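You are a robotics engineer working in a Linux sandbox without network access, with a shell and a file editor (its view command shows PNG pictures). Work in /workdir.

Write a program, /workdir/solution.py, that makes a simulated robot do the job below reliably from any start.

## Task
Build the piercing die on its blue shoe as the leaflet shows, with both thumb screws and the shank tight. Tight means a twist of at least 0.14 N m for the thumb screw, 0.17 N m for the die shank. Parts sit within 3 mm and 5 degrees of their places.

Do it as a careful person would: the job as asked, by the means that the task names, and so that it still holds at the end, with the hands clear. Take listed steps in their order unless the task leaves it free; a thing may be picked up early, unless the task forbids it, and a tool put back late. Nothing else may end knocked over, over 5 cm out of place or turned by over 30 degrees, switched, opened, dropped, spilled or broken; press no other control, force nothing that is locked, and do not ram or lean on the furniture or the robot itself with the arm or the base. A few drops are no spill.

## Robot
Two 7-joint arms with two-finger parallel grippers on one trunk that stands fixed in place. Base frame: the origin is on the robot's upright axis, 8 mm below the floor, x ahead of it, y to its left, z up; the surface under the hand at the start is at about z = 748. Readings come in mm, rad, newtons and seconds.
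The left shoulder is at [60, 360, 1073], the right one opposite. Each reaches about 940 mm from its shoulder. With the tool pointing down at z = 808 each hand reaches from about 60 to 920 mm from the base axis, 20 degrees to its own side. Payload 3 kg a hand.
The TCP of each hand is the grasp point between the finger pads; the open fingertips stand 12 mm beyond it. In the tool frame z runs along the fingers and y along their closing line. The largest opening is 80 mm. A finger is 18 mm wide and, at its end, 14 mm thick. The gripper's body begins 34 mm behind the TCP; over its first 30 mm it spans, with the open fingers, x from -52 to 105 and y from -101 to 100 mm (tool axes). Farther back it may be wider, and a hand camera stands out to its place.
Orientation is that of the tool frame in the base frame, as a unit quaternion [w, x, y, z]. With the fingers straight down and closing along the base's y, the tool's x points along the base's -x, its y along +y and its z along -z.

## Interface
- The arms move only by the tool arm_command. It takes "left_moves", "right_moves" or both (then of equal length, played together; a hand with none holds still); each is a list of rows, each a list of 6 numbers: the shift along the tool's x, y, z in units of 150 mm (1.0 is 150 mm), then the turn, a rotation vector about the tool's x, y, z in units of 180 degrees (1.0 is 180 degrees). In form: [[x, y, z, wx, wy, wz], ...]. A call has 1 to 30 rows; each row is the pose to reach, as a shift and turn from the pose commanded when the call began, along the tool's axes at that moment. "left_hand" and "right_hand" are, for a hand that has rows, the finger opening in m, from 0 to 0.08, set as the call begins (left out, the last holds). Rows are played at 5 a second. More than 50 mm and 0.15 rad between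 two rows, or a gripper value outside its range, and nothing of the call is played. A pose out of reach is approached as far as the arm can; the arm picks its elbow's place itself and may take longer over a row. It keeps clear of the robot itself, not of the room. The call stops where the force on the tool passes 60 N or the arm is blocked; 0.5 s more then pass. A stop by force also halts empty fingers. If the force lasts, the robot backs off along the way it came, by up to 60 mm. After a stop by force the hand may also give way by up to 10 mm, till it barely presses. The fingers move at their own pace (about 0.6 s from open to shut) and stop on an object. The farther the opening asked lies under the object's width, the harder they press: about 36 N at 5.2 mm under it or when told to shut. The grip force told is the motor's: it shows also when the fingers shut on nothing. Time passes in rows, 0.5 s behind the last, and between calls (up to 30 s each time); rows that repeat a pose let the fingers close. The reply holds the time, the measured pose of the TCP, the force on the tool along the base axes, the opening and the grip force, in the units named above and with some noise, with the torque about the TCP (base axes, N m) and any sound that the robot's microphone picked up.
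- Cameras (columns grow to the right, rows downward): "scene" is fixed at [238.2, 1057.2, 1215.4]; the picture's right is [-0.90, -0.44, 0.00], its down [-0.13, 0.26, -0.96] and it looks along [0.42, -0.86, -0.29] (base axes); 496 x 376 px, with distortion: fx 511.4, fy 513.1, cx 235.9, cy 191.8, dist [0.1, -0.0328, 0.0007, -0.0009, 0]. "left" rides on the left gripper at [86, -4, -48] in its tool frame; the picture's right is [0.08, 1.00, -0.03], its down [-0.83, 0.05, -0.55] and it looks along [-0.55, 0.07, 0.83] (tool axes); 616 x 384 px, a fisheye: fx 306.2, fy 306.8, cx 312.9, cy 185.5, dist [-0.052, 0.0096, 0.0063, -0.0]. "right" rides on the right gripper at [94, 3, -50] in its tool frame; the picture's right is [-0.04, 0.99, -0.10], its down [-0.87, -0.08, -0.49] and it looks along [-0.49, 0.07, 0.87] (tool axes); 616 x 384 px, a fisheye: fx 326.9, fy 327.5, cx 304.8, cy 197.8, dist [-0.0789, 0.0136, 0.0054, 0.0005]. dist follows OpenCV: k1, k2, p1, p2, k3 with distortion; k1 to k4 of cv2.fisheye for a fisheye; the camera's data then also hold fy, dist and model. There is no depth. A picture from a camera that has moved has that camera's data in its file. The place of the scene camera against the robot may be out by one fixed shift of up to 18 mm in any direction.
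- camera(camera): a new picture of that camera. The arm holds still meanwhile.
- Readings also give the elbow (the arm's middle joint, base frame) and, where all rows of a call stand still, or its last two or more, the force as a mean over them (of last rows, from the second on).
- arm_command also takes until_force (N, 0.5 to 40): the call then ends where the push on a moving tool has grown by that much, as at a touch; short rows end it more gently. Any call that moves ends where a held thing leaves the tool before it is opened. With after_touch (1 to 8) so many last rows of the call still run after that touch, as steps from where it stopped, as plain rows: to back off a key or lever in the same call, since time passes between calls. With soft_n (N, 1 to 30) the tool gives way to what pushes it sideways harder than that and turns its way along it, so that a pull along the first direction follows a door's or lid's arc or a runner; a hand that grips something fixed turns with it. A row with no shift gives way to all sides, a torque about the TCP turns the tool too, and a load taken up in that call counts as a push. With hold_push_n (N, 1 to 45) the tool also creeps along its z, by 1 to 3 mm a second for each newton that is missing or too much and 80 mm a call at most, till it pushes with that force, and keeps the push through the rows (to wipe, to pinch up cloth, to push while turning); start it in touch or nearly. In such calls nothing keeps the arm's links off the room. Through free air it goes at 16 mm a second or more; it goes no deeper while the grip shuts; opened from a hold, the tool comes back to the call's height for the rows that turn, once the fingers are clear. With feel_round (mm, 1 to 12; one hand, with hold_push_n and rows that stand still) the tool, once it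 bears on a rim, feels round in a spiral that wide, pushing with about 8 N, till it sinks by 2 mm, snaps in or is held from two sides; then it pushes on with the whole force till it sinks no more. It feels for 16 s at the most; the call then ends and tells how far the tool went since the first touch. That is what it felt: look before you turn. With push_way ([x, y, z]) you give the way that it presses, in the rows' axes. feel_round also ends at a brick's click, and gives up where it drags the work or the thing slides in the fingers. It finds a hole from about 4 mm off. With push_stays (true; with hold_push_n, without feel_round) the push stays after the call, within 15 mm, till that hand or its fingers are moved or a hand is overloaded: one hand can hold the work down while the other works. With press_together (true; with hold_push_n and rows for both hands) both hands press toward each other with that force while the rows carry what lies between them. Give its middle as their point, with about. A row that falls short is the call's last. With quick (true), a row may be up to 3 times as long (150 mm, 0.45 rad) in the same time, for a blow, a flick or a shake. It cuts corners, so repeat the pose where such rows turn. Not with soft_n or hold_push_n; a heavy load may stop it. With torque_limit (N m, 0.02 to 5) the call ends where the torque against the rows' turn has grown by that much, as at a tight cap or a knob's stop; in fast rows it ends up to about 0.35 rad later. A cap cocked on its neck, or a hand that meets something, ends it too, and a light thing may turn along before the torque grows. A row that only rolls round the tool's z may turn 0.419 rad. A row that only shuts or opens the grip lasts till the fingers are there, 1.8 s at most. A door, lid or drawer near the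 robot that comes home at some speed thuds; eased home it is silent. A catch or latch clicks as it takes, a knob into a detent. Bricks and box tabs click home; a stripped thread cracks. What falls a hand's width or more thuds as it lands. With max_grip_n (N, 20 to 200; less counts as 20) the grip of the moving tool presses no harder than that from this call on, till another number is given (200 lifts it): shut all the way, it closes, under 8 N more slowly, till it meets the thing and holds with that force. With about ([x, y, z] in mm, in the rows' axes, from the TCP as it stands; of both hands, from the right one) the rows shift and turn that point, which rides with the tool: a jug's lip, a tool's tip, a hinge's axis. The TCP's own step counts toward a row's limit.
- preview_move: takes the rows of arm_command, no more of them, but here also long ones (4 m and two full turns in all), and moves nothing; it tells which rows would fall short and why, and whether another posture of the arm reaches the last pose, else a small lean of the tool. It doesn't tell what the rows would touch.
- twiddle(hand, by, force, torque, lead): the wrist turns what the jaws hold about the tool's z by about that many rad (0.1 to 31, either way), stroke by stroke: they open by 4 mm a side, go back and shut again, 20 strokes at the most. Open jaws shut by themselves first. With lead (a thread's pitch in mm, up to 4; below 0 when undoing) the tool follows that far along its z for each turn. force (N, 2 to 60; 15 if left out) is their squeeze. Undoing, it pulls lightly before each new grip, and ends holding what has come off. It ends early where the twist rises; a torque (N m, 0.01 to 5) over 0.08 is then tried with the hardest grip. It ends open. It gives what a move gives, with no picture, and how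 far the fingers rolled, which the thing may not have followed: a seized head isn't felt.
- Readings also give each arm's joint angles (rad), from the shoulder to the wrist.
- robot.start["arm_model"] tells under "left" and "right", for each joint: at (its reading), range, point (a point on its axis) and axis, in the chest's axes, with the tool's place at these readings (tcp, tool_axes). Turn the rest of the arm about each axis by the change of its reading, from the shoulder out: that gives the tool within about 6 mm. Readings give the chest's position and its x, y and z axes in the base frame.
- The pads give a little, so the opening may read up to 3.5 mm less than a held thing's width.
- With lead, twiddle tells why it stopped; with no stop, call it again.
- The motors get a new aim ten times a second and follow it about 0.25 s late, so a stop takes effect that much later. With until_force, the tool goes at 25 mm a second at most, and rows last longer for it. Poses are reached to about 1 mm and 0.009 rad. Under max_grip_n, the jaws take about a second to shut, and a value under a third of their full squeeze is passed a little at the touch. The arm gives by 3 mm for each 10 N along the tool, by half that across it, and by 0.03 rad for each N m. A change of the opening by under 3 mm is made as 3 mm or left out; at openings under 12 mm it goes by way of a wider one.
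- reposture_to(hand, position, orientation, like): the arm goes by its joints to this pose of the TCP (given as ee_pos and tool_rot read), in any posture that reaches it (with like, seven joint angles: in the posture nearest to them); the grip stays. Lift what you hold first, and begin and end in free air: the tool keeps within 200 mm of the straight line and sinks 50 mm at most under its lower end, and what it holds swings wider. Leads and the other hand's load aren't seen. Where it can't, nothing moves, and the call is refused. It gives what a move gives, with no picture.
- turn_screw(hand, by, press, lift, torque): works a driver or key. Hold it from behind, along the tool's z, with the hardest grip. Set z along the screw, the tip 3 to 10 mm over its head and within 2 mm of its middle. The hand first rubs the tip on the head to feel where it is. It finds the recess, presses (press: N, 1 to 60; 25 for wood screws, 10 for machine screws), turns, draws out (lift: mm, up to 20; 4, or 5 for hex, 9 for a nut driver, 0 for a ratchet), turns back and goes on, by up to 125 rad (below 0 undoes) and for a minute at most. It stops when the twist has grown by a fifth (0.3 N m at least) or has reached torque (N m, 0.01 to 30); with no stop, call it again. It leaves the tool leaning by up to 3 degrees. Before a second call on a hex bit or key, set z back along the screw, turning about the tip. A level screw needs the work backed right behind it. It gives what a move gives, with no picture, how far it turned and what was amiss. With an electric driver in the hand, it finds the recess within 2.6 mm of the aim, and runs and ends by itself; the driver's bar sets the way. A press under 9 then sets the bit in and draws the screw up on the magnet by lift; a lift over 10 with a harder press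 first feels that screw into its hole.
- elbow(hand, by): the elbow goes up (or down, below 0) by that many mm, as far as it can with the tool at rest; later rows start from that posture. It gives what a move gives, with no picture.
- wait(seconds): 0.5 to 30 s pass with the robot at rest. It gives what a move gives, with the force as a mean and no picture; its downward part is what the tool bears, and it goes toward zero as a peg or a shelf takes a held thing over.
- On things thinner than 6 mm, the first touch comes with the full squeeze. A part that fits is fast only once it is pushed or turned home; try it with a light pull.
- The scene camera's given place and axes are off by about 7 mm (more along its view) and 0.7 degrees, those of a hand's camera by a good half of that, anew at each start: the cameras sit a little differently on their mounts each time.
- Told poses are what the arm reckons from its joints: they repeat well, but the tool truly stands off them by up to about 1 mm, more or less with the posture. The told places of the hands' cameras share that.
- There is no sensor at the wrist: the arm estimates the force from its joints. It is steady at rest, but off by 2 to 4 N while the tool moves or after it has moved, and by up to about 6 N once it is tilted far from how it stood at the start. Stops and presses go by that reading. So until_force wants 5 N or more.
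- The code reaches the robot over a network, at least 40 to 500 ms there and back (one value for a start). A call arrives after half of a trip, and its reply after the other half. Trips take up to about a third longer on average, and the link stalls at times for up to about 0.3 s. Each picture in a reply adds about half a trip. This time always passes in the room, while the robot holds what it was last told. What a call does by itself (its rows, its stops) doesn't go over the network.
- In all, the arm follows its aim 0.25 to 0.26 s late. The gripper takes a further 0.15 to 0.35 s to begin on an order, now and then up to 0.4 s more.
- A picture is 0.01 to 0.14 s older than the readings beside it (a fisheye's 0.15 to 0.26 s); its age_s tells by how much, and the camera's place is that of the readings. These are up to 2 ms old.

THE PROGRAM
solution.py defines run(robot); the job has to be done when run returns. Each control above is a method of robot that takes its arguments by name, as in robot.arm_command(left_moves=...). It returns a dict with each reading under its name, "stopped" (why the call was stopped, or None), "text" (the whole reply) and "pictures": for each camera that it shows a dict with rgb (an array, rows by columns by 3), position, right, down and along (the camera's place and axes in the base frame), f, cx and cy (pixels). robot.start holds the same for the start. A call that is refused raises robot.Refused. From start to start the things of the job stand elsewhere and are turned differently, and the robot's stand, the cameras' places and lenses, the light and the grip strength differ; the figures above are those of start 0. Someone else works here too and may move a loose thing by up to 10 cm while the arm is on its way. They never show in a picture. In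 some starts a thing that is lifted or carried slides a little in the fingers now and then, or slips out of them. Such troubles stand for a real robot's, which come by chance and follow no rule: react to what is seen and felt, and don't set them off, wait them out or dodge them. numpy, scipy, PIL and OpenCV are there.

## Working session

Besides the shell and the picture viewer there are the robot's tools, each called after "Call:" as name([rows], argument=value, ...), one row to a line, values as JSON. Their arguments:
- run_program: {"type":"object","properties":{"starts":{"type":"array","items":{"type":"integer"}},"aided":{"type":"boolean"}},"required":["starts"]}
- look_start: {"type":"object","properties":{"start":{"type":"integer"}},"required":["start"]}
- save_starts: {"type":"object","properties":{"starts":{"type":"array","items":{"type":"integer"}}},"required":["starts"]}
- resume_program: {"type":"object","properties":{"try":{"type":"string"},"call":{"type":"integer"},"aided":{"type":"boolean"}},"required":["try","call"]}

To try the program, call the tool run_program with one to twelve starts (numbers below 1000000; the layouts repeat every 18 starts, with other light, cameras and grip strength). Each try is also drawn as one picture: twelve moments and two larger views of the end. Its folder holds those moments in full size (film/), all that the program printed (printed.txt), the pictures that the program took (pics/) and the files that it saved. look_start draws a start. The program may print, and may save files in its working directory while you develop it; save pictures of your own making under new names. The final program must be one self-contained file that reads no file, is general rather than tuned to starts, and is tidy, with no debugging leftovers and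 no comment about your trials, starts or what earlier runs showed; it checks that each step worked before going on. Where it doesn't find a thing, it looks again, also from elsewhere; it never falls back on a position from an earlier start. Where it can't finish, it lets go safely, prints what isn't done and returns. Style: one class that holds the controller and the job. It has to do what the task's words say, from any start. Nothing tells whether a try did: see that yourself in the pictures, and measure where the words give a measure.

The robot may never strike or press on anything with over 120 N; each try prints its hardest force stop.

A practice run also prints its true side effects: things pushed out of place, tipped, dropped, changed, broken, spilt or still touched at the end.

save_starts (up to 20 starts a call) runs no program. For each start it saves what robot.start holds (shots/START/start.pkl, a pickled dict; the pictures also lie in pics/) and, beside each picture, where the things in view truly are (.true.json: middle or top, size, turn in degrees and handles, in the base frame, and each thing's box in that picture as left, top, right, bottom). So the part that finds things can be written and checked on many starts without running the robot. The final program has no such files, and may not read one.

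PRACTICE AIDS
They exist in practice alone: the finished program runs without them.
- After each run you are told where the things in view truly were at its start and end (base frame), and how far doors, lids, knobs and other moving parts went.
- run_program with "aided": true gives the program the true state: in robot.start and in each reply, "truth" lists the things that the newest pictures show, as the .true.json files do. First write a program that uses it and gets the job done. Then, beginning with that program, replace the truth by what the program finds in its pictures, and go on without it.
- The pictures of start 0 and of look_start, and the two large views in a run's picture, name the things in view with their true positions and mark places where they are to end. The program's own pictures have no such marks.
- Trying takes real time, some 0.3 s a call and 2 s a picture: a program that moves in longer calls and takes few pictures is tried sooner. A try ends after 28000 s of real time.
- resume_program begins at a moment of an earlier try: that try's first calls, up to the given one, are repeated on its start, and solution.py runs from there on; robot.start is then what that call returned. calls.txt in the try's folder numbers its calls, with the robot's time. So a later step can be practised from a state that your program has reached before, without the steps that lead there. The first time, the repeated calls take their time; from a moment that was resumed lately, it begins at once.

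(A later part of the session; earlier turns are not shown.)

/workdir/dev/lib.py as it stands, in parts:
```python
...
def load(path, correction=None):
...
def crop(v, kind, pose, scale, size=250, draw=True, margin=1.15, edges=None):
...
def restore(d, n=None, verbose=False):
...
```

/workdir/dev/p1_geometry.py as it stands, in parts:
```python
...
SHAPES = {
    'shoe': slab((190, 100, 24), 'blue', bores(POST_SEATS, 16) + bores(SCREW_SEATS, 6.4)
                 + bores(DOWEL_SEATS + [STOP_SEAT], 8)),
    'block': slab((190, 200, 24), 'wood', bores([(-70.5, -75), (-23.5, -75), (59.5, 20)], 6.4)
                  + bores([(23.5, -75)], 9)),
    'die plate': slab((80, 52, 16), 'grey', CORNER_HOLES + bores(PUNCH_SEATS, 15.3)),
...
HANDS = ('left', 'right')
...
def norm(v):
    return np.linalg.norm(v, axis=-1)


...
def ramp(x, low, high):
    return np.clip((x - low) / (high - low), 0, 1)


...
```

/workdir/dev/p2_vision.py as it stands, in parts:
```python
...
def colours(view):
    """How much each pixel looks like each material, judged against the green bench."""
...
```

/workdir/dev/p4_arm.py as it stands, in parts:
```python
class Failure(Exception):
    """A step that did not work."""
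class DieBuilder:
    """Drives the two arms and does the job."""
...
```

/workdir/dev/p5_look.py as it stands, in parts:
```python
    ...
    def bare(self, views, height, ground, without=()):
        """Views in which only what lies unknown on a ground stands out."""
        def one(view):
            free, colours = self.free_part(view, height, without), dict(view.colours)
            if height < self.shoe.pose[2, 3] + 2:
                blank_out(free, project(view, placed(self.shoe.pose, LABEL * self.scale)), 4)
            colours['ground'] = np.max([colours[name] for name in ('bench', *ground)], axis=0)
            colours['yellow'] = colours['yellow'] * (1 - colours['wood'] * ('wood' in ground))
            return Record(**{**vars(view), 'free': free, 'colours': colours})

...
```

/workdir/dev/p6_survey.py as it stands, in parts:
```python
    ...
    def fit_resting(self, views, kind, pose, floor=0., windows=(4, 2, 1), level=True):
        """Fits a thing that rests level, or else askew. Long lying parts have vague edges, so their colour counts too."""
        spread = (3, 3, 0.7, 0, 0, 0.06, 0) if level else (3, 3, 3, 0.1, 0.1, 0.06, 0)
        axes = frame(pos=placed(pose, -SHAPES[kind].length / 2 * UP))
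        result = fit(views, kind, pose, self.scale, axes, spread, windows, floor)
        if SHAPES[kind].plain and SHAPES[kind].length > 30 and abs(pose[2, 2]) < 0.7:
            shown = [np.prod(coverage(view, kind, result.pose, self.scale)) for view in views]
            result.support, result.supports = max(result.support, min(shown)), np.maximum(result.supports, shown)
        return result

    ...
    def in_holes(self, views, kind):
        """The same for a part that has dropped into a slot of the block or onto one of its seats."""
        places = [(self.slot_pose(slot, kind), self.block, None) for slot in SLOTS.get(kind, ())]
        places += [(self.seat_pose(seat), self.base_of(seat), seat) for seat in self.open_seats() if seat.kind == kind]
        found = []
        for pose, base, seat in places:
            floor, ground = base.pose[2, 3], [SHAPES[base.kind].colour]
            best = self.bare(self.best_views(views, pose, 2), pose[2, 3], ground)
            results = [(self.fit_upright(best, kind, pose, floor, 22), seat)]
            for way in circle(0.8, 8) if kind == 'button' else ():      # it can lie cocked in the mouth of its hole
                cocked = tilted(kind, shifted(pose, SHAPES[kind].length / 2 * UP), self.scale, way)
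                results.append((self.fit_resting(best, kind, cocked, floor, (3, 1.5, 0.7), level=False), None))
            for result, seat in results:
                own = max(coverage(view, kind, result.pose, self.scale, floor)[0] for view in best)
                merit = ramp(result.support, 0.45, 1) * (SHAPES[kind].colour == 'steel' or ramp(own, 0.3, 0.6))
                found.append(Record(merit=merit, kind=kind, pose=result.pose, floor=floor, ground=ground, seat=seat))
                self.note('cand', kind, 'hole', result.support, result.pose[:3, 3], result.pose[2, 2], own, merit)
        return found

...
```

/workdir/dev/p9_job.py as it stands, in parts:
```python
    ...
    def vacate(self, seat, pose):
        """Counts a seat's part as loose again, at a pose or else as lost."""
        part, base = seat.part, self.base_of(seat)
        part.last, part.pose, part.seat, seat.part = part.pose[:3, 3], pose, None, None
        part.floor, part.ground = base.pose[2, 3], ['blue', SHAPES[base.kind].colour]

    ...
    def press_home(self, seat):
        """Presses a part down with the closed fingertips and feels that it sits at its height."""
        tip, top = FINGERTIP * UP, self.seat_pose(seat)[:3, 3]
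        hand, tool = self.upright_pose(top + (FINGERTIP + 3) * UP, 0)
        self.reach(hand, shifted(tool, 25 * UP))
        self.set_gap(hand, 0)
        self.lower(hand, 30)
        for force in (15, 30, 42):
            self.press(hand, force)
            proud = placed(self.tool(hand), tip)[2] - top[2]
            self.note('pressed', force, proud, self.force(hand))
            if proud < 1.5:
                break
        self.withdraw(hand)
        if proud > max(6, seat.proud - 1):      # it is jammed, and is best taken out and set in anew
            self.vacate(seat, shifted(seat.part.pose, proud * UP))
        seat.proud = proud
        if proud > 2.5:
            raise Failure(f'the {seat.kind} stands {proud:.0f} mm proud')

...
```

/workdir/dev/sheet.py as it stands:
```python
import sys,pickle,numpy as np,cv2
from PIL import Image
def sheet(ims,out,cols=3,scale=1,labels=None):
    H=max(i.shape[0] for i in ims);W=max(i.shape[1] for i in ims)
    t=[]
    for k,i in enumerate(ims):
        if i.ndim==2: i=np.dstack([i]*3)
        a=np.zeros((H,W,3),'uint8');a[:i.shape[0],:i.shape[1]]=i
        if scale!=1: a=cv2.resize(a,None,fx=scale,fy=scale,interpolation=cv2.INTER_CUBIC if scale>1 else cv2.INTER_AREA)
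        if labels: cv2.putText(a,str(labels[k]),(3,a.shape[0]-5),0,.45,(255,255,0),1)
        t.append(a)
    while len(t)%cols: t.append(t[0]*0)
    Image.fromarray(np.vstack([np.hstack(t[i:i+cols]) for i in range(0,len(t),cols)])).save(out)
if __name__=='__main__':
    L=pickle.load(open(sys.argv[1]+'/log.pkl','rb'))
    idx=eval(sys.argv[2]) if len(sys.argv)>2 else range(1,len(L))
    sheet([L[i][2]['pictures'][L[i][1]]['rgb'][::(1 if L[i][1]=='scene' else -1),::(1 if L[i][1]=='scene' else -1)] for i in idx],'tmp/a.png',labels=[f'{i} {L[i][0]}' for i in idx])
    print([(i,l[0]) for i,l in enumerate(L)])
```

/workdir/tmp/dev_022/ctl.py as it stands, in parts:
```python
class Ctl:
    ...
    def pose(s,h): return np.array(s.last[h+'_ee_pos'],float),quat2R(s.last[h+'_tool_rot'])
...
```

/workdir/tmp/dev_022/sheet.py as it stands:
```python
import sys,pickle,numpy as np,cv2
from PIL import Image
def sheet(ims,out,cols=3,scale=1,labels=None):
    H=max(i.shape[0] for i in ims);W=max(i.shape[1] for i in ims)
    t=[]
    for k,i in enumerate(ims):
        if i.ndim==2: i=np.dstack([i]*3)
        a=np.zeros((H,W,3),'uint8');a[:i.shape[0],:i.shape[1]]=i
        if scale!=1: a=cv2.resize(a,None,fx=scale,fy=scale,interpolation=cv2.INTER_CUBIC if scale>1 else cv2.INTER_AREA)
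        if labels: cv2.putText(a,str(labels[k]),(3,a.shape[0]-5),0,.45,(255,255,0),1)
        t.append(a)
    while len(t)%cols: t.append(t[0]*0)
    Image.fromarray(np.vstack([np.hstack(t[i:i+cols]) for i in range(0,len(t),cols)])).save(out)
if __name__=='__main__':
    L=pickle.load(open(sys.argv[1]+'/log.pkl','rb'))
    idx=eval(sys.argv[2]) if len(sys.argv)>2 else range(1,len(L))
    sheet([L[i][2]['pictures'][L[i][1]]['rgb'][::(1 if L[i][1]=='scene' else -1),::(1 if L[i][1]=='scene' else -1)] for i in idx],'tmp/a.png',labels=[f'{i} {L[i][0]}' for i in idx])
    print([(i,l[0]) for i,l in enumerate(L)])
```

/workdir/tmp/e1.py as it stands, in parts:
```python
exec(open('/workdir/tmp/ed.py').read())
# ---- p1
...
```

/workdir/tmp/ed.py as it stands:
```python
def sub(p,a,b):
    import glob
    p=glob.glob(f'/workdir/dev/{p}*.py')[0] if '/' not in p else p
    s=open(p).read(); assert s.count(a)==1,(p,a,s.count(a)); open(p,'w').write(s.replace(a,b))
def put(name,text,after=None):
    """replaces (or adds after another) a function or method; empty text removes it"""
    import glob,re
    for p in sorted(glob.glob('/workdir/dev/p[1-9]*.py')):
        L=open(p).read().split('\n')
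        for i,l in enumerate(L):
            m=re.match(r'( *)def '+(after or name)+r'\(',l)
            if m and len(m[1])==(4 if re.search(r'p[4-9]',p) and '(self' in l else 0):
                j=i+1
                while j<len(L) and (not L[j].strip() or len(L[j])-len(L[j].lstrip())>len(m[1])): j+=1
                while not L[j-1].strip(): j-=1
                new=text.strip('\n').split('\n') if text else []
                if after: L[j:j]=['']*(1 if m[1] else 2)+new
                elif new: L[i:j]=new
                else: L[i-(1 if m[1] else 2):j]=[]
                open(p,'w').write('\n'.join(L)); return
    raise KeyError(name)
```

```bash
cd /workdir && cat tmp/t20.py && cat dev/lib.py && cat tmp/t11.py && cat tmp/dry.py
```

```text
exec(open('/workdir/dev/lib.py').read())
import re,time
only=[a for a in sys.argv[2:]]
for d in sorted(glob.glob('/workdir/runs/'+sys.argv[1]+'*')):
    fs=sorted(glob.glob(d+'/v/*.pkl'))
    for l in open(d+'/log.txt'):
        m=re.match(r'\[(\d+) .*FAILURE the (.*) slipped',l)
        if not m: continue
        n,kind=int(m[1]),m[2]
        if only and f'{d[-3:]}:{n}' not in only: continue
        after=[f for f in fs if int(f[-8:-4])>n]
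        i=next((i for i,f in enumerate(after[:9]) if any(p.pose is None and p.kind==kind for p in pickle.load(open(f,'rb'))[1]['parts'])),None)
        if i is None: continue
        b=restore(d,int(after[i][-8:-4])); views=[load(f) for f in after[i:i+2]]
        T=[t for t in truths(views+[Record(truth=pickle.load(open(f,'rb'))[2]) for f in after[i:i+4]]) if NAMES[t['name']]==kind]
        part=next(p for p in b.lost_parts() if p.kind==kind); log=[]; b.note=lambda *a: log.append(a); t0=time.time()
        b.open_seats=lambda: [s for s in b.seats if s.part is None and s.kind==kind]
        b.find_parts(views,b.surfaces(part.last,170),[part],sure=0.3)
        c=sorted([a for a in log if a[0]=='cand'],key=lambda a:-a[-1])
        if part.pose is None: r='NONE'
        else:
            mid=placed(part.pose,(0,0,-SHAPES[kind].length*b.scale/2))+(part.seat.proud*UP if part.seat else 0); t=min(T,key=lambda t:norm(t['centre']-mid),default=None)
            r=f"err {t and (t['centre']-mid).round(1)} tilt {np.degrees(np.arccos(part.pose[2,2].clip(-1,1))):.0f}/{t and t['tilt']} floor {part.floor-b.level:.0f} {'SEAT' if part.seat else ''}"
        print(f'{d[-3:]}:{n}',kind,r,[round(float(a[-1]),2) for a in c[:3]],f'{time.time()-t0:.0f}s',flush=True)
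        if only:
            print([(t['centre'],t['tilt']) for t in T])
            for a in c[:5]: print('   ',*[np.round(x,2) if not isinstance(x,str) else x for x in a])
import sys, glob, pickle, os, json
import numpy as np, cv2
from types import SimpleNamespace as Record
np.set_printoptions(precision=2, suppress=True, linewidth=200)
src = ''.join(open(f).read() for f in sorted(glob.glob('/workdir/dev/p[1-9]*.py')))
exec(src, globals())
sys.path.insert(0, '/workdir/dev')
from sheet import sheet
_G = {}
def load(path, correction=None):
    d, state, truth = pickle.load(open(path, 'rb'))
    v = Record(**d); v.rgb = cv2.imdecode(v.rgb, 1)
    if correction is not None: v.camera = calibrated(v, correction[v.hand]) if correction[v.hand] is not None else v.told
    elif state['correction'][v.hand] is None: v.camera = v.told
    v.shades, v.grain = shades(v.rgb)
    v.free = free_of_hand(v, v.gap)
    if not hasattr(v, 'green'):
        key = os.path.dirname(path), v.hand
        if key not in _G:
            for f in sorted(glob.glob(key[0] + '/*.pkl'))[2::4]:
                w = Record(**pickle.load(open(f, 'rb'))[0])
                if w.hand == v.hand: w.rgb = cv2.imdecode(w.rgb, 1); w.free = free_of_hand(w, w.gap); _G[key] = bench_green(w); break
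        v.green = _G[key]
    v.colours = {k: np.float16(x) for k, x in colours(v).items()}; v.state = state; v.truth = truth
    return v
def load_run(d, final=True):
    files = sorted(glob.glob(d + '/v/*.pkl'))
    st = pickle.load(open(files[-1], 'rb'))[1]
    return [load(f, st['correction'] if final else None) for f in files], Record(**st)
def ortho(v, pose, hx, hy, res=0.4):
    xs = np.arange(-hx, hx, res); ys = np.arange(hy, -hy, -res)
    g = np.stack(list(np.meshgrid(xs, ys)) + [np.zeros((len(ys), len(xs)))], -1)
    return sample(v.rgb, project(v, g @ pose[:3, :3].T + pose[:3, 3]))
NAMES = {'dowel pin': 'dowel', 'guide post': 'post', 'die plate': 'die plate', 'die button': 'button', 'stripper plate': 'stripper',
         'lift spring': 'spring', 'punch plate': 'punch plate', 'headed punch': 'punch', 'top plate': 'top plate', 'stop pin': 'stop pin', 'thumb screw': 'screw', 'die shank': 'shank'}
import collections; NAMES = collections.defaultdict(lambda: 'other', NAMES)
def truths(views):
    out = {}
    for v in views:
        t = v.truth
        if isinstance(t, dict): t = t.get('things', t)
        for x in t or []:
            out[(x['name'], tuple(np.round(np.array(x['centre'][:2]) / 6)))] = x
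    res = []
    for x in out.values():
        if not any(y['name'] == x['name'] and norm(np.array(y['centre']) - x['centre']) < 4 for y in res): res.append(x)
    return res
def crop(v, kind, pose, scale, size=250, draw=True, margin=1.15, edges=None):
    shape = SHAPES[kind]
    eye = placed(np.linalg.inv(pose), v.camera[:3, 3]) / scale
    pts = (turned_outline(shape, eye) if shape.round else slab_outline(shape))[0]
    px = project(v, placed(pose, pts * scale))
    c = (px.max(0) + px.min(0)) / 2; z = size / (max(np.ptp(px, axis=0)) * margin + 12)
    M = np.array([[z, 0, size / 2 - z * c[0]], [0, z, size / 2 - z * c[1]]])
    rgb = (255 * (v.rgb / 255.) ** 0.7 * (0.75 + 0.25 * v.free[..., None])).astype('uint8')
    im = cv2.warpAffine(rgb, M, (size, size), flags=cv2.INTER_CUBIC)
    if draw:
        for p in px * z + M[:, 2]: cv2.circle(im, tuple((p * 16).round().astype(int)), 12, (255, 0, 255), -1, cv2.LINE_AA, 4)
    if edges is not None:
        for p in edges.pixels * z + M[:, 2]: cv2.circle(im, tuple((p * 16).round().astype(int)), 10, (0, 255, 255), -1, cv2.LINE_AA, 4)
    return im
def closes(d):
    out = {}
    for l in open(d + '/log.txt'):
        if ' close ' in l:
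            n, i = map(int, l.split()[-2:]); out.setdefault(i, []).append(load(f'{d}/v/{n:04d}.pkl'))
    return out
def restore(d, n=None, verbose=False):
    files = sorted(glob.glob(f'{d}/c/*.pkl'))
    f = (files[0] if files else sorted(glob.glob(d + '/v/*.pkl'))[-1]) if n is None else f'{d}/v/{n:04d}.pkl' if os.path.exists(f'{d}/v/{n:04d}.pkl') else f'{d}/c/{n:04d}.pkl'
    state = pickle.load(open(f, 'rb'))[1]
    for p in state['parts']:
        for k, x in dict(ground='bench', missed=False, slot=None, width=None).items(): vars(p).setdefault(k, x)
        if not isinstance(p.ground, list): p.ground = ['wood'] if p.ground is None else [] if p.ground == 'bench' else [p.ground]
    b = DieBuilder.__new__(DieBuilder); vars(b).update(state); b.note = print if verbose else (lambda *a: None)
    b.latest = {}
    for f in sorted(glob.glob(d + '/v/*.pkl'))[:5:4]:
        v = load(f, b.correction); b.latest[v.hand] = v
    return b
def hand_truth(d):
    """per held picture: truth centre minus believed centre (tool axes), truth tilt minus believed tilt"""
    out = []
    for f in sorted(glob.glob(d + '/v/*.pkl')):
        v, st, T = pickle.load(open(f, 'rb')); part = st['held'][v['hand']]
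        if part is None or not T: continue
        pose = v['tool'] @ part.grip; c = placed(pose, (0, 0, -SHAPES[part.kind].length * st['scale'] / 2))
        t = min(T, key=lambda t: norm(t['centre'] - c))
        if norm(t['centre'] - c) < 25: out.append((v['n'], part.kind, (t['centre'] - c) @ v['tool'][:3, :3], t['tilt'] - np.degrees(np.arccos(pose[2, 2].clip(-1, 1)))))
    return out
def draw_map(b, extra=(), lo=(430, -620), hi=(1060, 620), z=0.8):
    im = np.full((int((hi[0] - lo[0]) * z), int((hi[1] - lo[1]) * z), 3), 255, np.uint8)
    px = lambda p: np.c_[(hi[1] - p[:, 1]) * z, (hi[0] - p[:, 0]) * z].round().astype(np.int32)
    cv2.polylines(im, [px(b.bench)], True, (0, 160, 0))
    for t in b.things:
        if t.pose is None: continue
        for x, y, yaw, hx, hy, r, top in prisms(t.kind, t.pose, b.scale)[:1 if t.kind == 'leaflet' else 9]:
            ring = (rim(hx, hy, 30)[:, None] + circle(r, 12)).reshape(-1, 3)
            cv2.polylines(im, [cv2.convexHull(px(placed(frame(spin(yaw), (x, y, 0)), ring)))], True, (0, 0, 0), 1, cv2.LINE_AA)
        if t.kind not in ('dowel', 'punch'): cv2.putText(im, t.kind[:7], tuple(px(t.pose[None, :3, 3])[0] + (10, 0)), 0, 0.35, (200, 0, 0), 1, cv2.LINE_AA)
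    for h in HANDS: cv2.circle(im, tuple(px(b.shoulder[h][None])[0]), int(755 * z), (150, 150, 255))
    for p in extra: cv2.polylines(im, [px(p)], True, (0, 0, 255))
    return im
exec(open('/workdir/dev/lib.py').read())
import time,resource
for d in sys.argv[1:]:
    fs=sorted(glob.glob(d+'/v/*.pkl')); cs=sorted(glob.glob(d+'/c/*.pkl'))
    b=restore(d); t0=time.time()
    views=[load(f,b.correction) for f in fs[:8]]
    T=truths(views+[Record(truth=pickle.load(open(f,'rb'))[2]) for f in fs[8:20]])
    log=[]; b.note=lambda *a: log.append(a)
    for p in b.parts:
        if p.kind not in('post','dowel','punch'): p.pose=None
    doubt=b.find_parts(views,WORK_AREA,b.level,b.parts,spare=3,sure=0.33)
    def err(kind,pose):
        c=placed(pose,(0,0,-SHAPES[kind].length*b.scale/2)); return min([norm(t['centre']-c) for t in T if NAMES[t['name']]==kind]+[999])
    bad=[(p.kind,None if p.pose is None else (round(err(p.kind,p.pose)),p.pose[:3,3].round())) for p in b.parts if p.pose is None or err(p.kind,p.pose)>5]
    print(d[-12:],round(time.time()-t0),'low',[(a[1],round(float(a[2]),2)) for a in log if a[0]=='found' and a[2]<0.45],'BAD',bad,[(c.kind,round(float(c.merit),2),round(err(c.kind,c.pose))) for c in doubt if any(c.kind==k for k,_ in bad)][:3],resource.getrusage(0).ru_maxrss//1000,flush=True)
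exec(open('/workdir/dev/lib.py').read())
import time, copy
class Dry(DieBuilder):
    def note(self,*a):
        if VERBOSE: print('   ',*a)
    def stereo(self, hand, points, like=None, heights=(100, 125, 155, 190)):
        if LOOK: self.viewpoint(hand, points, heights=heights, like=like)
        return []
    def inspect(self, hand, part, like=None): return self.stereo(hand, self.landmarks(part), like)
    def pick(self, part, goal, plan):
        self.inspect(plan.hand, part, plan.pick)
        part.width=plan.width; part.grip=np.linalg.inv(plan.pick)@part.pose; self.held[plan.hand]=part
        if plan.cost>4.5: self.ev.append(f'{part.kind}:{plan.cost:.1f}'+(f'SKEW{plan.opening:.0f}' if plan.opening>plan.width+11 else ''))
    def set_down(self, hand, spot):
        part=self.held[hand]; self.place_pose(hand,spot); part.pose,part.floor=spot.pose,spot.floor; self.held[hand]=None
        self.ev.append('r-'+part.kind+('(end)' if part.width>grip_width(part.kind,self.scale)+.1 else ''))
    def view_slab(self,hand,slab,like): self.stereo(hand,placed(slab.pose, SHAPES[slab.kind].holes * (1.1, 1.1, 0)),like,(110, 140, 175, 210, 250))
    def insert(self, hand, seat, views):
        part=self.held[hand]; self.place_pose(hand,self.goal_of(seat)); part.seat,seat.part,part.pose=seat,part,self.seat_pose(seat); self.held[hand]=None; seat.proud=seat.short
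    def press_home(self, seat): self.upright_pose(self.seat_pose(seat)[:3,3]+15*UP,0)
    def tighten(self, seat):
        hand,tool=self.upright_pose(seat.part.pose[:3,3]+4*UP,32)
        c=min(self.clearance(hand,frame(attitude(a),tool[:3,3]),hand_points(32),self.obstacles()) for a in np.arange(0,6.3,.2))
        if c<3: self.ev.append(f'SWEEP {c:.0f}')
    def locate(self, hand, slab): self.carry_along(slab,shifted(slab.pose,vars(self).pop('pend',0)))
    def rub(self,slab,way):
        hand,step=DieBuilder.rub(self,slab,way); self.pend=step*.93; self.ev.append('rub-'+slab.kind); return hand,step
    def shove(self,slab,axis,*a):
        hand,step=DieBuilder.shove(self,slab,axis,*a); self.pend=step; self.ev.append(f's{axis}'); return hand,step
    def press(self,*a): pass
    def reach(self,hand,goal): pass
    def set_gap(self,*a): pass
    def lower(self,*a): return False
    def shift(self,*a,**k): pass
    def withdraw(self,*a): pass
    def move(self,*a,**k): pass
    def find_lost(self): pass
    def let_go(self): self.held={h:None for h in HANDS}
def scatter(b,rng):
    parts=[p for p in b.parts if p.kind not in('post','dowel','punch')]
    for p in parts: p.pose=None
    rng.shuffle(parts); parts.sort(key=lambda p:SHAPES[p.kind].round)
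    for p in parts:
        for _ in range(5000):
            x,y=rng.uniform(480,910),b.shoe.pose[1,3]+rng.uniform(-380,450)
            pose=resting_pose(p.kind,np.pi/2*(p.kind in TIGHT),b.scale,x,y,b.level,rng.uniform(0,7))
            pts=placed(pose,np.vstack(solids(p.kind,b.scale)))
            if b.inland(pts).min()>20 and plan_distance(pts,b.obstacles()).min()>12 and plan_distance(pts,prisms('leaflet',b.leaflet.pose,1)).min()>20 and min(norm(b.shoulder[h][:2]-(x,y)) for h in HANDS)<882: break
        p.pose,p.floor=pose,b.level
def dry(b):
    vars(b).pop("note",0); b.__class__=Dry; b.ev=[]; b.unreached={h:[] for h in HANDS}; b.robot=Record(Refused=KeyError); home=b.shoe.pose
    def att(step,*a):
        for i in range(3):
            try: return step(*a)
            except Failure as f:
                b.let_go()
                if i==2 or 'still' not in str(f): raise
    try:
        att(b.bring_shoe_near)
        for seat in b.seats: att(b.complete,seat)
        att(b.drag,b.shoe,home,22,False)
    except Failure as f: b.ev.append('FAIL '+str(f)); return False
    return True
DIRS=sorted(glob.glob('/workdir/runs/012_*'))+['/workdir/runs/'+x for x in ('019_start190','019_start191','021_start192','021_start193','020_start194','021_start195','020_start196','021_start197')]
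VERBOSE=os.environ.get('V'); LOOK=True
if __name__=='__main__':
  for a in sys.argv[1:]:
    t=time.time()
    if a.isdigit():
        a=int(a); b=restore(DIRS[a%len(DIRS)])
        if a>=len(DIRS): scatter(b,np.random.default_rng(a))
    else: b=restore(a); a=a[-3:]
    if b.lost_parts(): continue
    before=draw_map(b,z=.6)
    if not dry(b): cv2.imwrite(f'/workdir/tmp/dry_{a}.png',np.hstack([before,draw_map(b,z=.6)]))
    print(a,round(time.time()-t),*b.ev,flush=True)
```

```bash
cd /workdir && time python tmp/t20.py 022 200:162 2>&1 | tail -40
```

```text
200:162 dowel err [ 76.  132.1   9.1] tilt 90/90 floor 15  [0.66, 0.65, 0.64] 3s
[([637.0, 388.0, 765.0], 0), ([662.0, 64.0, 769.0], 90)]
    cand dowel 2 0.99 0.85 586.0 -68.55 15.04 0.99 1.0 0.66
    cand dowel 2 0.99 0.85 596.5 -61.05 15.04 0.97 1.0 0.65
    cand dowel hole 0.8 [653.68 255.9  795.43] 1.0 0.5 0.64
    cand dowel 2 0.98 0.83 663.51 63.37 24.15 0.96 1.0 0.62
    cand dowel hole 0.75 [648.16 300.03 803.32] 1.0 0.5 0.55
real	0m3.260s
user	0m3.322s
sys	0m0.097s
```

```bash
cd /workdir && cat tmp/pv.py; ls runs/022_start200/v | head -60 | tr '\n' ' '; for x in 199:807 204:165 207:631; do python tmp/t20.py 022 $x; done
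```

```text
import sys; sys.path.insert(0,'/workdir/dev')
import pickle, cv2, glob, numpy as np
from sheet import sheet
# pv.py RUN n1 n2 ... : the pictures at or just after those calls
ims=[]
for a in sys.argv[1:]:
    if '_' in a: d=a; fs=sorted(glob.glob(f'/workdir/runs/{d}/v/*.pkl')); continue
    f=next((f for f in fs if int(f[-8:-4])>=int(a)), fs[-1])
    v=pickle.load(open(f,'rb'))[0]; im=cv2.imdecode(v['rgb'],1); im=(255*(im/255.)**0.75).astype('uint8')
    cv2.putText(im,d[-3:]+':'+f[-8:-4],(5,20),0,0.6,(255,0,0),2); ims.append(im)
c=3 if len(ims)>4 else 2
while len(ims)%c: ims.append(0*ims[0])
cv2.imwrite('/workdir/tmp/pv.png',np.vstack([np.hstack(ims[i:i+c]) for i in range(0,len(ims),c)])[...,::-1])
0005.pkl 0008.pkl 0011.pkl 0014.pkl 0019.pkl 0022.pkl 0025.pkl 0028.pkl 0031.pkl 0034.pkl 0037.pkl 0040.pkl 0043.pkl 0047.pkl 0051.pkl 0054.pkl 0057.pkl 0061.pkl 0064.pkl 0067.pkl 0086.pkl 0089.pkl 0092.pkl 0107.pkl 0110.pkl 0121.pkl 0124.pkl 0135.pkl 0138.pkl 0141.pkl 0144.pkl 0147.pkl 0150.pkl 0153.pkl 0167.pkl 0170.pkl 0173.pkl 0176.pkl 0179.pkl 0182.pkl 0185.pkl 0199.pkl 0202.pkl 0206.pkl 0209.pkl 0212.pkl 0215.pkl 0221.pkl 0224.pkl 0229.pkl 0232.pkl 0235.pkl 0238.pkl 0243.pkl 0246.pkl 0249.pkl 0265.pkl 0268.pkl 0271.pkl 0274.pkl 199:807 post err [-116.   -59.5    6.9] tilt 90/90 floor 15  [1.0, 0.4, 0.34] 3s
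[([747.0, 32.0, 789.0], 0), ([711.0, -243.0, 760.0], 90)]
    cand post hole 1.0 [746.58  32.04 843.55] 1.0 0.09 1.0
    cand post 2 0.74 0.64 827.89 -183.88 14.82 0.98 1.0 0.4
    cand post 2 0.57 0.62 796.39 -185.38 14.82 0.99 1.0 0.34
    cand post 2 0.44 0.7 714.52 -246.72 22.31 0.99 0.78 0.31
    cand post 2 0.57 0.44 711.52 -215.22 22.31 0.98 1.0 0.17
204:165 dowel err [ 48.3 172.1   4.2] tilt 90/0 floor 16  [0.75, 0.74, 0.54] 3s
[([645.0, 462.0, 769.0], 0), ([646.0, 323.0, 769.0], 0)]
    cand dowel 2 0.98 0.94 598.48 152.14 15.84 0.98 1.0 0.75
    cand dowel 2 0.98 0.93 598.48 165.64 15.84 0.97 1.0 0.74
    cand dowel hole 0.74 [646.44 322.69 788.74] 1.0 0.54 0.54
    cand dowel hole 0.73 [711.93  56.16 808.66] 1.0 0.5 0.5
    cand dowel 0 0.76 0.48 772.12 336.28 23.56 0.86 1.0 0.24
207:631 post err [ 83.7 258.9   3.8] tilt 90/0 floor 50  [0.8, 0.34, 0.34] 3s
[([759.0, 277.0, 823.0], 0), ([778.0, 256.0, 804.0], 0)]
    cand post hole 0.89 [778.72 255.51 860.95] 1.0 0.39 0.8
    cand post 2 0.53 0.64 695.08 -2.57 50.28 0.96 1.0 0.34
    cand post 2 0.75 0.59 680.08 25.93 50.28 0.97 1.0 0.34
    cand post 0 0.95 0.03 619.4 128.0 0.0 0.99 1.0 0.0
    cand post 0 0.94 0.04 619.4 116.0 0.0 0.99 1.0 0.0
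```

```bash
cd /workdir && python tmp/pv.py 022_start200 167 170 022_start204 168 172 022_start199 810 814
```

```text
(no output)
```

View /workdir/tmp/pv.png

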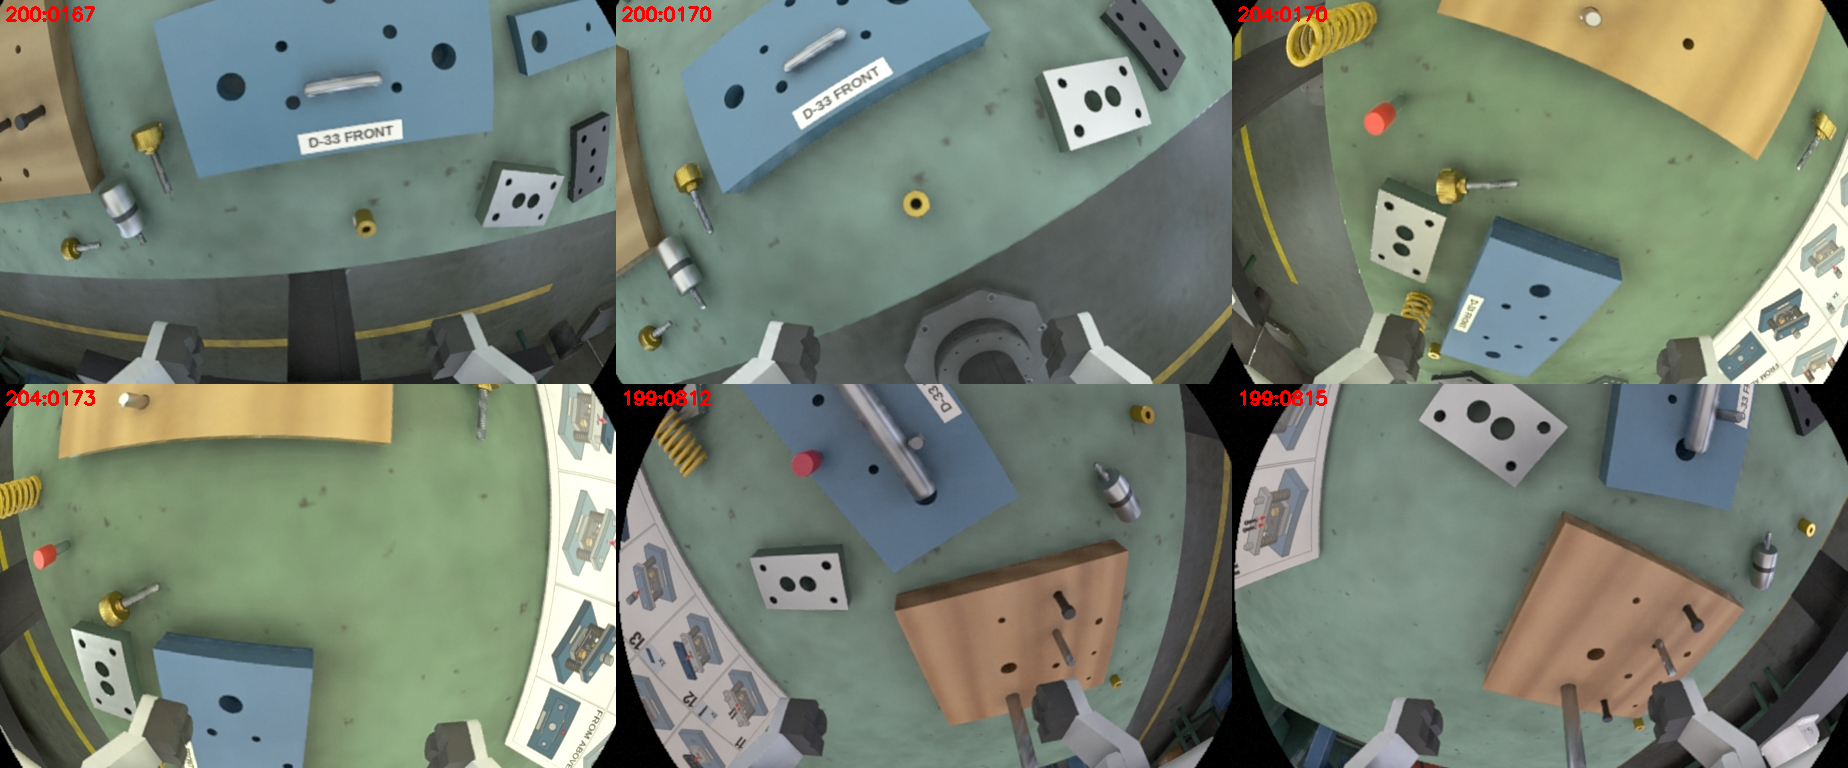

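```bash
cd /workdir && cat > tmp/e2.py <<'EOF'
exec(open('/workdir/tmp/ed.py').read())
sub('p5',"""            return Record(**{**vars(view), 'free': free, 'colours': colours})""","""            colours['steel'] = colours['steel'] * (0.3 if 'grey' in ground else 1)
            return Record(**{**vars(view), 'free': free, 'colours': colours})""")
EOF
python tmp/e2.py; cat > tmp/t21.py <<'EOF'
exec(open('/workdir/dev/lib.py').read())
def show(d,n,kind):
    d='/workdir/runs/022_start'+d
    fs=[f for f in sorted(glob.glob(d+'/v/*.pkl')) if int(f[-8:-4])>n]
    i=next(i for i,f in enumerate(fs[:9]) if any(p.pose is None and p.kind==kind for p in pickle.load(open(f,'rb'))[1]['parts']))
    b=restore(d,int(fs[i][-8:-4])); views=[load(f) for f in fs[i:i+2]]
    b.open_seats=lambda: [s for s in b.seats if s.part is None and s.kind==kind]
    b.note=print; ims=[]
    for c in sorted(b.in_holes(views,kind),key=lambda c:-c.merit)[:3]:
        for v in b.bare(views,c.pose[2,3],c.ground): ims.append(crop(v,kind,c.pose,b.scale,margin=1.6))
    while len(ims)<6: ims.append(ims[0]*0)
    return np.hstack(ims)
cv2.imwrite('/workdir/tmp/a.png',np.vstack([show('204',165,'dowel'),show('204',635,'screw')])[...,::-1])
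EOF
python tmp/t21.py
```

```text
cand dowel hole 0.0 [645.42 461.74 789.13] 0.9999999999999999 0.5 0.0
cand dowel hole 0.0 [645.9  415.56 789.13] 0.9999999999999999 0.5 0.0
cand dowel hole 0.0 [646.39 369.39 789.13] 0.9999999999999999 0.5 0.0
cand dowel hole 0.7448979591836735 [646.44 322.69 788.74] 0.9999999999999999 0.5424762 0.536178107606679
cand dowel hole 0.21052631578947367 [681.06 113.41 809.18] 0.9999999999999997 0.104166664 0.0
cand dowel hole 0.7272727272727273 [711.93  56.16 808.66] 0.9999999999999998 0.5 0.5041322314049587
cand screw hole 0.16901408450704225 [675.71  60.43 814.47] 1.0 0.002712968 0.0
```

View /workdir/tmp/a.png

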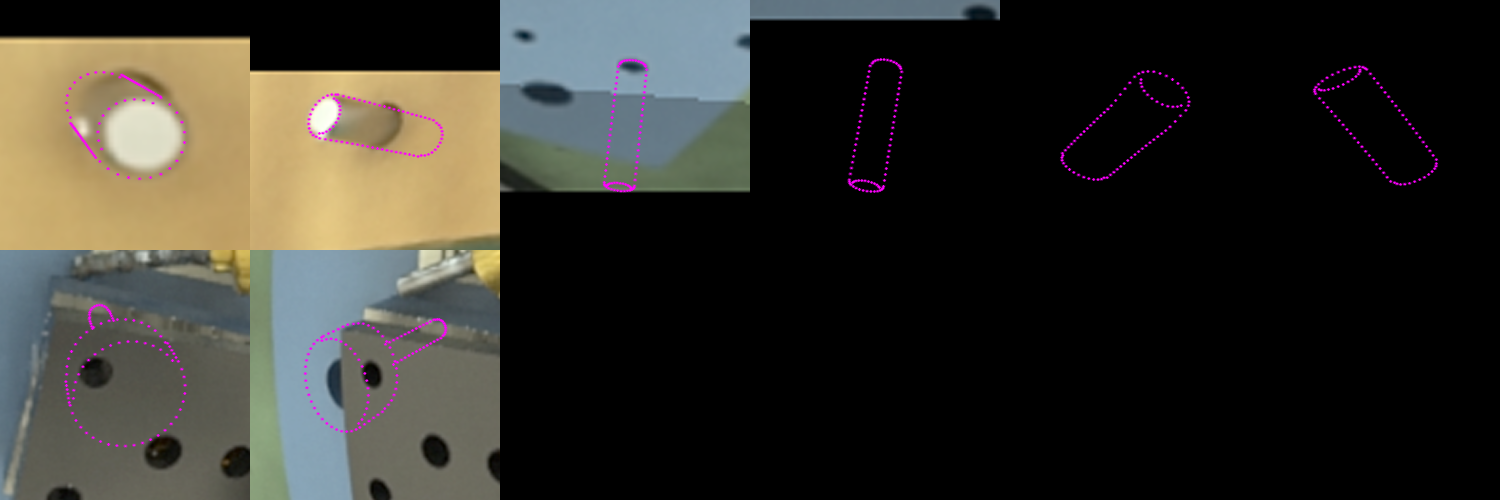

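```bash
cd /workdir && cat > tmp/e2.py <<'EOF'
exec(open('/workdir/tmp/ed.py').read())
sub('p6',"merit = ramp(result.support, 0.45, 1) * (SHAPES","merit = ramp(min(result.supports), 0.45, 0.95) * (SHAPES")
sub('p9',"""        if proud > max(6, seat.proud - 1):""","""        if proud < -4:
            self.vacate(seat, None)
            raise Failure(f'the {seat.kind} is not felt in its seat')
        if proud > max(6, seat.proud - 1):""")
EOF
python tmp/e2.py
sed -i "s/doubt=b.find_parts(views,WORK_AREA,b.level,b.parts,spare=3,sure=0.33)/doubt=b.find_parts(views,[Record(area=WORK_AREA, floor=b.level, ground=[], thing=None)],b.parts,spare=3,sure=0.33)/" tmp/t11.py
grep -h "pressed" runs/02[01]*/log.txt | awk '{print $6}' | sort -n | head -5
(python tmp/t20.py 022 > tmp/o1.txt 2>&1 &) ; python tmp/t11.py runs/012_* runs/019_start19[01] runs/021_start19[2357] runs/020_start19[46] 2>&1 | tail -20; sleep 20; cat tmp/o1.txt | cut -c1-110
```

```text
-1.208
-0.398
-0.251
-0.251
-0.212
Traceback (most recent call last):
  File "/workdir/tmp/t11.py", line 11, in <module>
    doubt=b.find_parts(views,[Record(area=WORK_AREA, floor=b.level, ground=[], thing=None)],b.parts,spare=3,sure=0.33)
  File "<string>", line 1262, in find_parts
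  File "<string>", line 1224, in on_surface
  File "<string>", line 1203, in resting_fit
  File "<string>", line 1203, in <genexpr>
AttributeError: 'types.SimpleNamespace' object has no attribute 'last'
199:107 dowel err [ 0.3 -0.4 -0.4] tilt 0/0 floor 22  [0.75, 0.74, 0.67] 3s
199:807 post err [-1.3 -0.7 -0.5] tilt 90/90 floor 22  [0.87, 0.31, 0.17] 3s
200:162 dowel err [-0.   0.2 -0.9] tilt 90/90 floor 24  [0.62, 0.17, 0.12] 2s
200:194 dowel err [-0.5  1.4 -8. ] tilt 0/2 floor 24  [0.32, 0.19, 0.11] 2s
200:327 die plate err [ 0.9 -0.5  0.5] tilt 0/0 floor 0  [0.99, 0.22, 0.02] 1s
200:437 button err [ 0.1 -0.  -0.6] tilt 45/47 floor 39  [0.86, 0.3, 0.18] 1s
200:849 stripper err [0.7 0.8 0.2] tilt 0/0 floor 0  [0.99, 0.08, 0.05] 2s
200:1028 post err [-0.6  1.3 -0.9] tilt 0/0 floor 24  [0.72, 0.1, 0.1] 2s
200:1089 post err [-0.2  0.6 -0.2] tilt 0/0 floor 23  [0.74, 0.11, 0.1] 2s
```

```bash
cd /workdir && sed -i "s/dict(ground='bench', missed=False, slot=None, width=None)/dict(ground='bench', missed=False, last=None, width=None)/" dev/lib.py; python tmp/t11.py runs/012_* runs/019_start19[01] runs/021_start19[2357] runs/020_start19[46] 2>&1 | tail -20;  cat tmp/o1.txt | cut -c1-110 | tail -n +10
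```

```text
012_start180 11 low [] BAD [('screw', (97, array([734.,  14., 758.]))), ('shank', (999, array([899., 135., 760.])))] [('screw', 0.17, 36), ('shank', 0.14, 999), ('screw', 0.09, 185)] 306
012_start181 10 low [] BAD [('screw', (240, array([ 521., -487.,  741.]))), ('shank', (999, array([584., -99., 742.])))] [('screw', 0.26, 33), ('shank', 0.14, 999), ('shank', 0.11, 999)] 306
012_start182 11 low [] BAD [('screw', (128, array([521., 293., 752.]))), ('shank', (999, array([593., 216., 753.])))] [('shank', 0.13, 999), ('screw', 0.11, 149), ('screw', 0.11, 20)] 310
012_start183 10 low [] BAD [('stripper', (6, array([ 484., -423.,  760.])))] [('stripper', 0.19, 35), ('stripper', 0.01, 226), ('stripper', 0.0, 218)] 311
012_start185 10 low [] BAD [('screw', (135, array([704., 226., 751.]))), ('shank', (999, array([657.,  95., 752.])))] [('screw', 0.19, 38), ('screw', 0.15, 25), ('screw', 0.13, 21)] 311
012_start186 10 low [] BAD [('screw', (241, array([607., 194., 755.]))), ('spring', (20, array([516., 318., 758.]))), ('shank', (999, array([513., 437., 757.])))] [('spring', 0.27, 20), ('spring', 0.25, 34), ('spring', 0.19, 1)] 313
012_start187 10 low [] BAD [('screw', (330, array([896., 232., 743.]))), ('shank', (999, array([ 760., -150.,  745.])))] [('screw', 0.15, 36), ('screw', 0.13, 31), ('shank', 0.13, 999)] 315
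012_start188 10 low [] BAD [('shank', (999, array([645., 414., 754.])))] [('shank', 0.11, 999), ('shank', 0.09, 999), ('shank', 0.08, 999)] 317
012_start189 10 low [] BAD [('screw', (131, array([609., 168., 753.]))), ('shank', (999, array([795., 404., 754.])))] [('shank', 0.2, 999), ('screw', 0.14, 19), ('shank', 0.14, 999)] 318
019_start190 10 low [] BAD [('shank', (999, array([ 880., -213.,  758.])))] [('shank', 0.33, 999), ('shank', 0.1, 999), ('shank', 0.08, 999)] 318
019_start191 10 low [('button', 0.44)] BAD [('screw', (200, array([593.,  60., 753.]))), ('shank', (999, array([668., -60., 755.])))] [('shank', 0.14, 999), ('shank', 0.14, 999), ('screw', 0.12, 13)] 318
021_start192 9 low [] BAD [('screw', (175, array([630., 149., 746.]))), ('shank', (999, array([622., 229., 747.])))] [('screw', 0.16, 168), ('shank', 0.16, 999), ('screw', 0.12, 22)] 318
021_start193 10 low [('shank', 0.39)] BAD [('shank', (999, array([ 865., -179.,  759.])))] [('shank', 0.25, 999), ('shank', 0.21, 999), ('shank', 0.17, 999)] 318
021_start195 10 low [('spring', 0.41)] BAD [('screw', (442, array([642.,  56., 755.]))), ('shank', (999, array([657., 137., 756.])))] [('screw', 0.13, 16), ('screw', 0.12, 435), ('screw', 0.06, 374)] 318
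021_start197 10 low [] BAD [('screw', (138, array([669., -24., 755.]))), ('shank', None)] [('shank', 0.26, 999), ('screw', 0.2, 301), ('shank', 0.19, 999)] 318
020_start194 11 low [] BAD [('shank', (999, array([689.,  22., 757.])))] [('shank', 0.27, 999), ('shank', 0.12, 999), ('shank', 0.09, 999)] 318
020_start196 11 low [('spring', 0.42)] BAD [('screw', (168, array([831., 216., 757.]))), ('shank', (999, array([731., -13., 758.])))] [('shank', 0.27, 999), ('screw', 0.17, 24), ('screw', 0.17, 290)] 318
202:114 punch plate err [-0.3 -0.1  0.2] tilt 0/0 floor 0  [0.98, 0.7, 0.07] 1s
202:238 dowel NONE [0.75, 0.51, 0.25] 3s
202:317 dowel err [ 0.2 -1.6 -0.4] tilt 90/90 floor 23  [0.65, 0.44, 0.2] 3s
202:675 post err [ 0.6 -1.3 -0.7] tilt 0/0 floor 23 SEAT [0.67, 0.1, 0.1] 2s
202:735 post err [ 0.3 -1.3 -0.5] tilt 0/0 floor 23 SEAT [0.69, 0.48, 0.24] 2s
203:504 dowel err [-0.1  0.6 -0.1] tilt 0/0 floor 24  [0.66, 0.21, 0.15] 2s
203:599 button err [ 0.1 -0.1  0.3] tilt 0/0 floor 0  [0.41, 0.2, 0.0] 2s
203:631 button NONE [0.2, 0.18, 0.01] 2s
203:748 stop pin err [ 0.4 -0.9  0.5] tilt 90/90 floor 24  [0.57, 0.05, 0.05] 1s
203:869 stripper err [ 0.1 -1.6 -0.1] tilt 0/0 floor 0  [0.88, 0.04, 0.0] 2s
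203:1139 spring NONE [0.12, 0.11, 0.04] 2s
204:100 die plate err [-0.5  0.9 -0.9] tilt 0/0 floor 0  [0.99, 0.07, 0.06] 1s
204:165 dowel err [-0.4  0.3  0.4] tilt 0/0 floor 24  [0.37, 0.24, 0.2] 3s
204:369 button err [-0.9 -0.  -0.8] tilt 0/0 floor 0  [0.91, 0.1, 0.07] 2s
204:555 screw err [-0.2 -0.1 -0.9] tilt 78/78 floor 0  [0.63, 0.2, 0.15] 3s
204:635 screw NONE [0.05, 0.02, 0.01] 2s
204:1073 post err [-1.   0.7 -1.3] tilt 90/90 floor 0  [0.72, 0.34, 0.1] 3s
206:195 dowel err [ 0.  -0.5 -1.3] tilt 90/90 floor 0  [0.74, 0.16, 0.1] 2s
206:228 dowel err [-0.1  0.4 -1. ] tilt 90/90 floor 0  [0.67, 0.24, 0.1] 2s
206:428 button err [-0.2  0.4 -0.6] tilt 90/91 floor 40  [0.65, 0.15, 0.12] 2s
206:842 button err [ 0.  -1.  -0.8] tilt 0/0 floor 0  [0.85, 0.2, 0.19] 2s
206:1736 punch plate err [-0.4 -0.2 -0.7] tilt 8/9 floor 112  [0.6, 0.6, 0.05] 4s
207:292 button NONE [0.0, 0.0, 0.0] 2s
207:442 button err [-0.7 -0.9  0.4] tilt 90/90 floor 0  [0.54, 0.15, 0.11] 1s
207:475 stripper err [-0.1 -0.1 -0.2] tilt 0/0 floor 14  [0.84, 0.0, 0.0] 2s
207:504 stripper err [ 0.   0.1 -0. ] tilt 0/0 floor 14  [0.86, 0.14, 0.1] 2s
207:631 post NONE [0.8, 0.1, 0.0] 3s
207:691 post err [-0.4  1.3 -0. ] tilt 0/0 floor 24 SEAT [0.84, 0.12, 0.1] 2s
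209:354 button err [-0.4  0.1  0.3] tilt 44/46 floor 38  [0.87, 0.18, 0.15] 1s
209:736 stop pin err [-0.1 -0.6 -0. ] tilt 0/0 floor 23 SEAT [0.79, 0.16, 0.13] 2s
209:1212 post err [-0.6  0.2 -0.1] tilt 0/0 floor 23  [0.79, 0.03, 0.02] 2s
```

```bash
cd /workdir && cat > tmp/e2.py <<'EOF'
exec(open('/workdir/tmp/ed.py').read())
sub('p6','''Long lying parts have vague edges, so their colour counts too."""''','''Long lying parts have vague edges: from near, colour counts too."""''')
sub('p6',"""        if SHAPES[kind].plain and SHAPES[kind].length > 30 and abs(pose[2, 2]) < 0.7:
""","""        near = min(norm(view.camera[:3, 3] - axes[:3, 3]) for view in views) < 300
        if near and SHAPES[kind].plain and SHAPES[kind].length > 30 and abs(pose[2, 2]) < 0.7:
""")
EOF
python tmp/e2.py; python tmp/t11.py runs/012_start186; ls shots | tr '\n' ' '; cat > tmp/t22.py <<'EOF'
exec(open('/workdir/dev/lib.py').read())
ims=[]
for d in sorted(glob.glob('/workdir/shots/*/start.pkl')):
    st=pickle.load(open(d,'rb')); b=DieBuilder(Record(start=st))
    r=[]
    for h in HANDS:
        v=b.latest[h]; r+= [v.green.round(2), round(float((v.colours['bench']*v.free).mean()),2)]
    if min(r[1],r[3])<0.25: print(d,*r)
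    ims.append(min(r[1],r[3]))
print(np.sort(ims))
EOF
python tmp/t22.py
```

```text
012_start186 11 low [] BAD [('screw', (241, array([607., 194., 755.]))), ('spring', None), ('shank', (999, array([513., 437., 757.])))] [('screw', 0.29, 314), ('spring', 0.23, 34), ('spring', 0.23, 20)] 305
0 1 10 11 12 13 14 15 16 17 18 1802 19 2 20 21 22 23 24 25 26 27 28 29 3 30 31 32 33 34 35 36 4 5 6 7 8 9 /workdir/shots/17/start.pkl [-0.17 -0.25  5.09] 0.2 [-0.24 -0.2   4.95] 0.48
/workdir/shots/22/start.pkl [-0.11 -0.23  5.07] 0.2 [-0.04 -0.29  5.  ] 0.37
/workdir/shots/23/start.pkl [-0.11 -0.25  4.78] 0.23 [-0.18 -0.32  4.9 ] 0.48
/workdir/shots/25/start.pkl [-0.05 -0.15  4.68] 0.15 [-0.08 -0.19  4.99] 0.52
/workdir/shots/5/start.pkl [-0.07 -0.14  4.89] 0.22 [-0.12 -0.14  4.83] 0.33
[0.15 0.2  0.2  0.22 0.23 0.25 0.26 0.28 0.28 0.29 0.29 0.3  0.31 0.32 0.33 0.33 0.34 0.34 0.35 0.35 0.35 0.36 0.37 0.37 0.39 0.4  0.4  0.4  0.42 0.42 0.42 0.43 0.43 0.43 0.44 0.46 0.46 0.5 ]
```

```bash
cd /workdir && sed -i 's/part.pose,part.floor=spot.pose,spot.floor; self.held/part.pose,part.floor,part.ground=spot.pose,spot.floor,[]; self.held/' tmp/dry.py && (python tmp/dry.py 0 1 2 3 4 5 6 7 8 > tmp/o1.txt 2>&1 &); python tmp/dry.py 9 10 11 12 13 14 15 16 2>&1 | cut -c1-250; sleep 15; cut -c1-250 tmp/o1.txt
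```

```text
9 50 r-spring r-button r-screw(end) rub-shoe rub-shoe r-screw(end) shank:5.8 r-shank s1 s1
10 43 r-die plate r-shank screw:5.4 r-screw rub-shoe rub-shoe r-screw(end) r-shank(end) s1 s1
11 46 r-spring r-spring rub-die plate r-spring r-die plate r-button rub-shoe rub-shoe r-screw(end) s1 s1
12 57 r-stop pin r-screw(end) r-screw(end) r-stripper rub-shoe rub-shoe r-button r-screw(end) r-shank s1 s1 s1
13 26 r-shank(end) rub-shoe r-screw(end) r-shank(end) s1
14 30 r-shank(end) r-screw(end) rub-shoe rub-shoe r-screw(end) r-shank(end) s1 s1
15 44 r-shank(end) r-screw(end) r-stripper rub-shoe rub-shoe r-button rub-die plate r-screw(end) rub-top plate r-shank(end) s1 s1
16 44 r-screw(end) r-screw(end) rub-shoe rub-shoe r-screw(end) r-screw(end) shank:6.9SKEW48 r-shank s1 s1 s1
0 47 r-spring r-stop pin r-screw(end) r-screw(end) rub-shoe rub-shoe top plate:6.2 r-top plate shank:7.3 r-shank s0 s1 s1
1 18 r-screw(end)
2 31 r-die plate rub-shoe rub-shoe r-screw(end) rub-punch plate r-shank(end) s1 s1
3 49 r-spring r-spring r-button r-die plate r-screw(end) rub-shoe rub-shoe rub-shoe r-screw(end) s0 s1 s1 s1
4 47 r-button r-button r-top plate rub-shoe rub-shoe r-screw(end) r-shank s0 s1 s1
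5 32 r-die plate rub-shoe rub-shoe r-screw(end) r-screw(end) r-punch plate s1 s1
6 39 r-stripper rub-shoe rub-shoe r-post r-post r-screw(end) r-shank(end) s0 s0 s1
7 33 r-punch plate rub-shoe rub-shoe r-screw(end) r-screw(end) r-shank(end) s0 s0
8 29 r-spring r-button rub-shoe rub-shoe FAIL no hand gets at the shank
```

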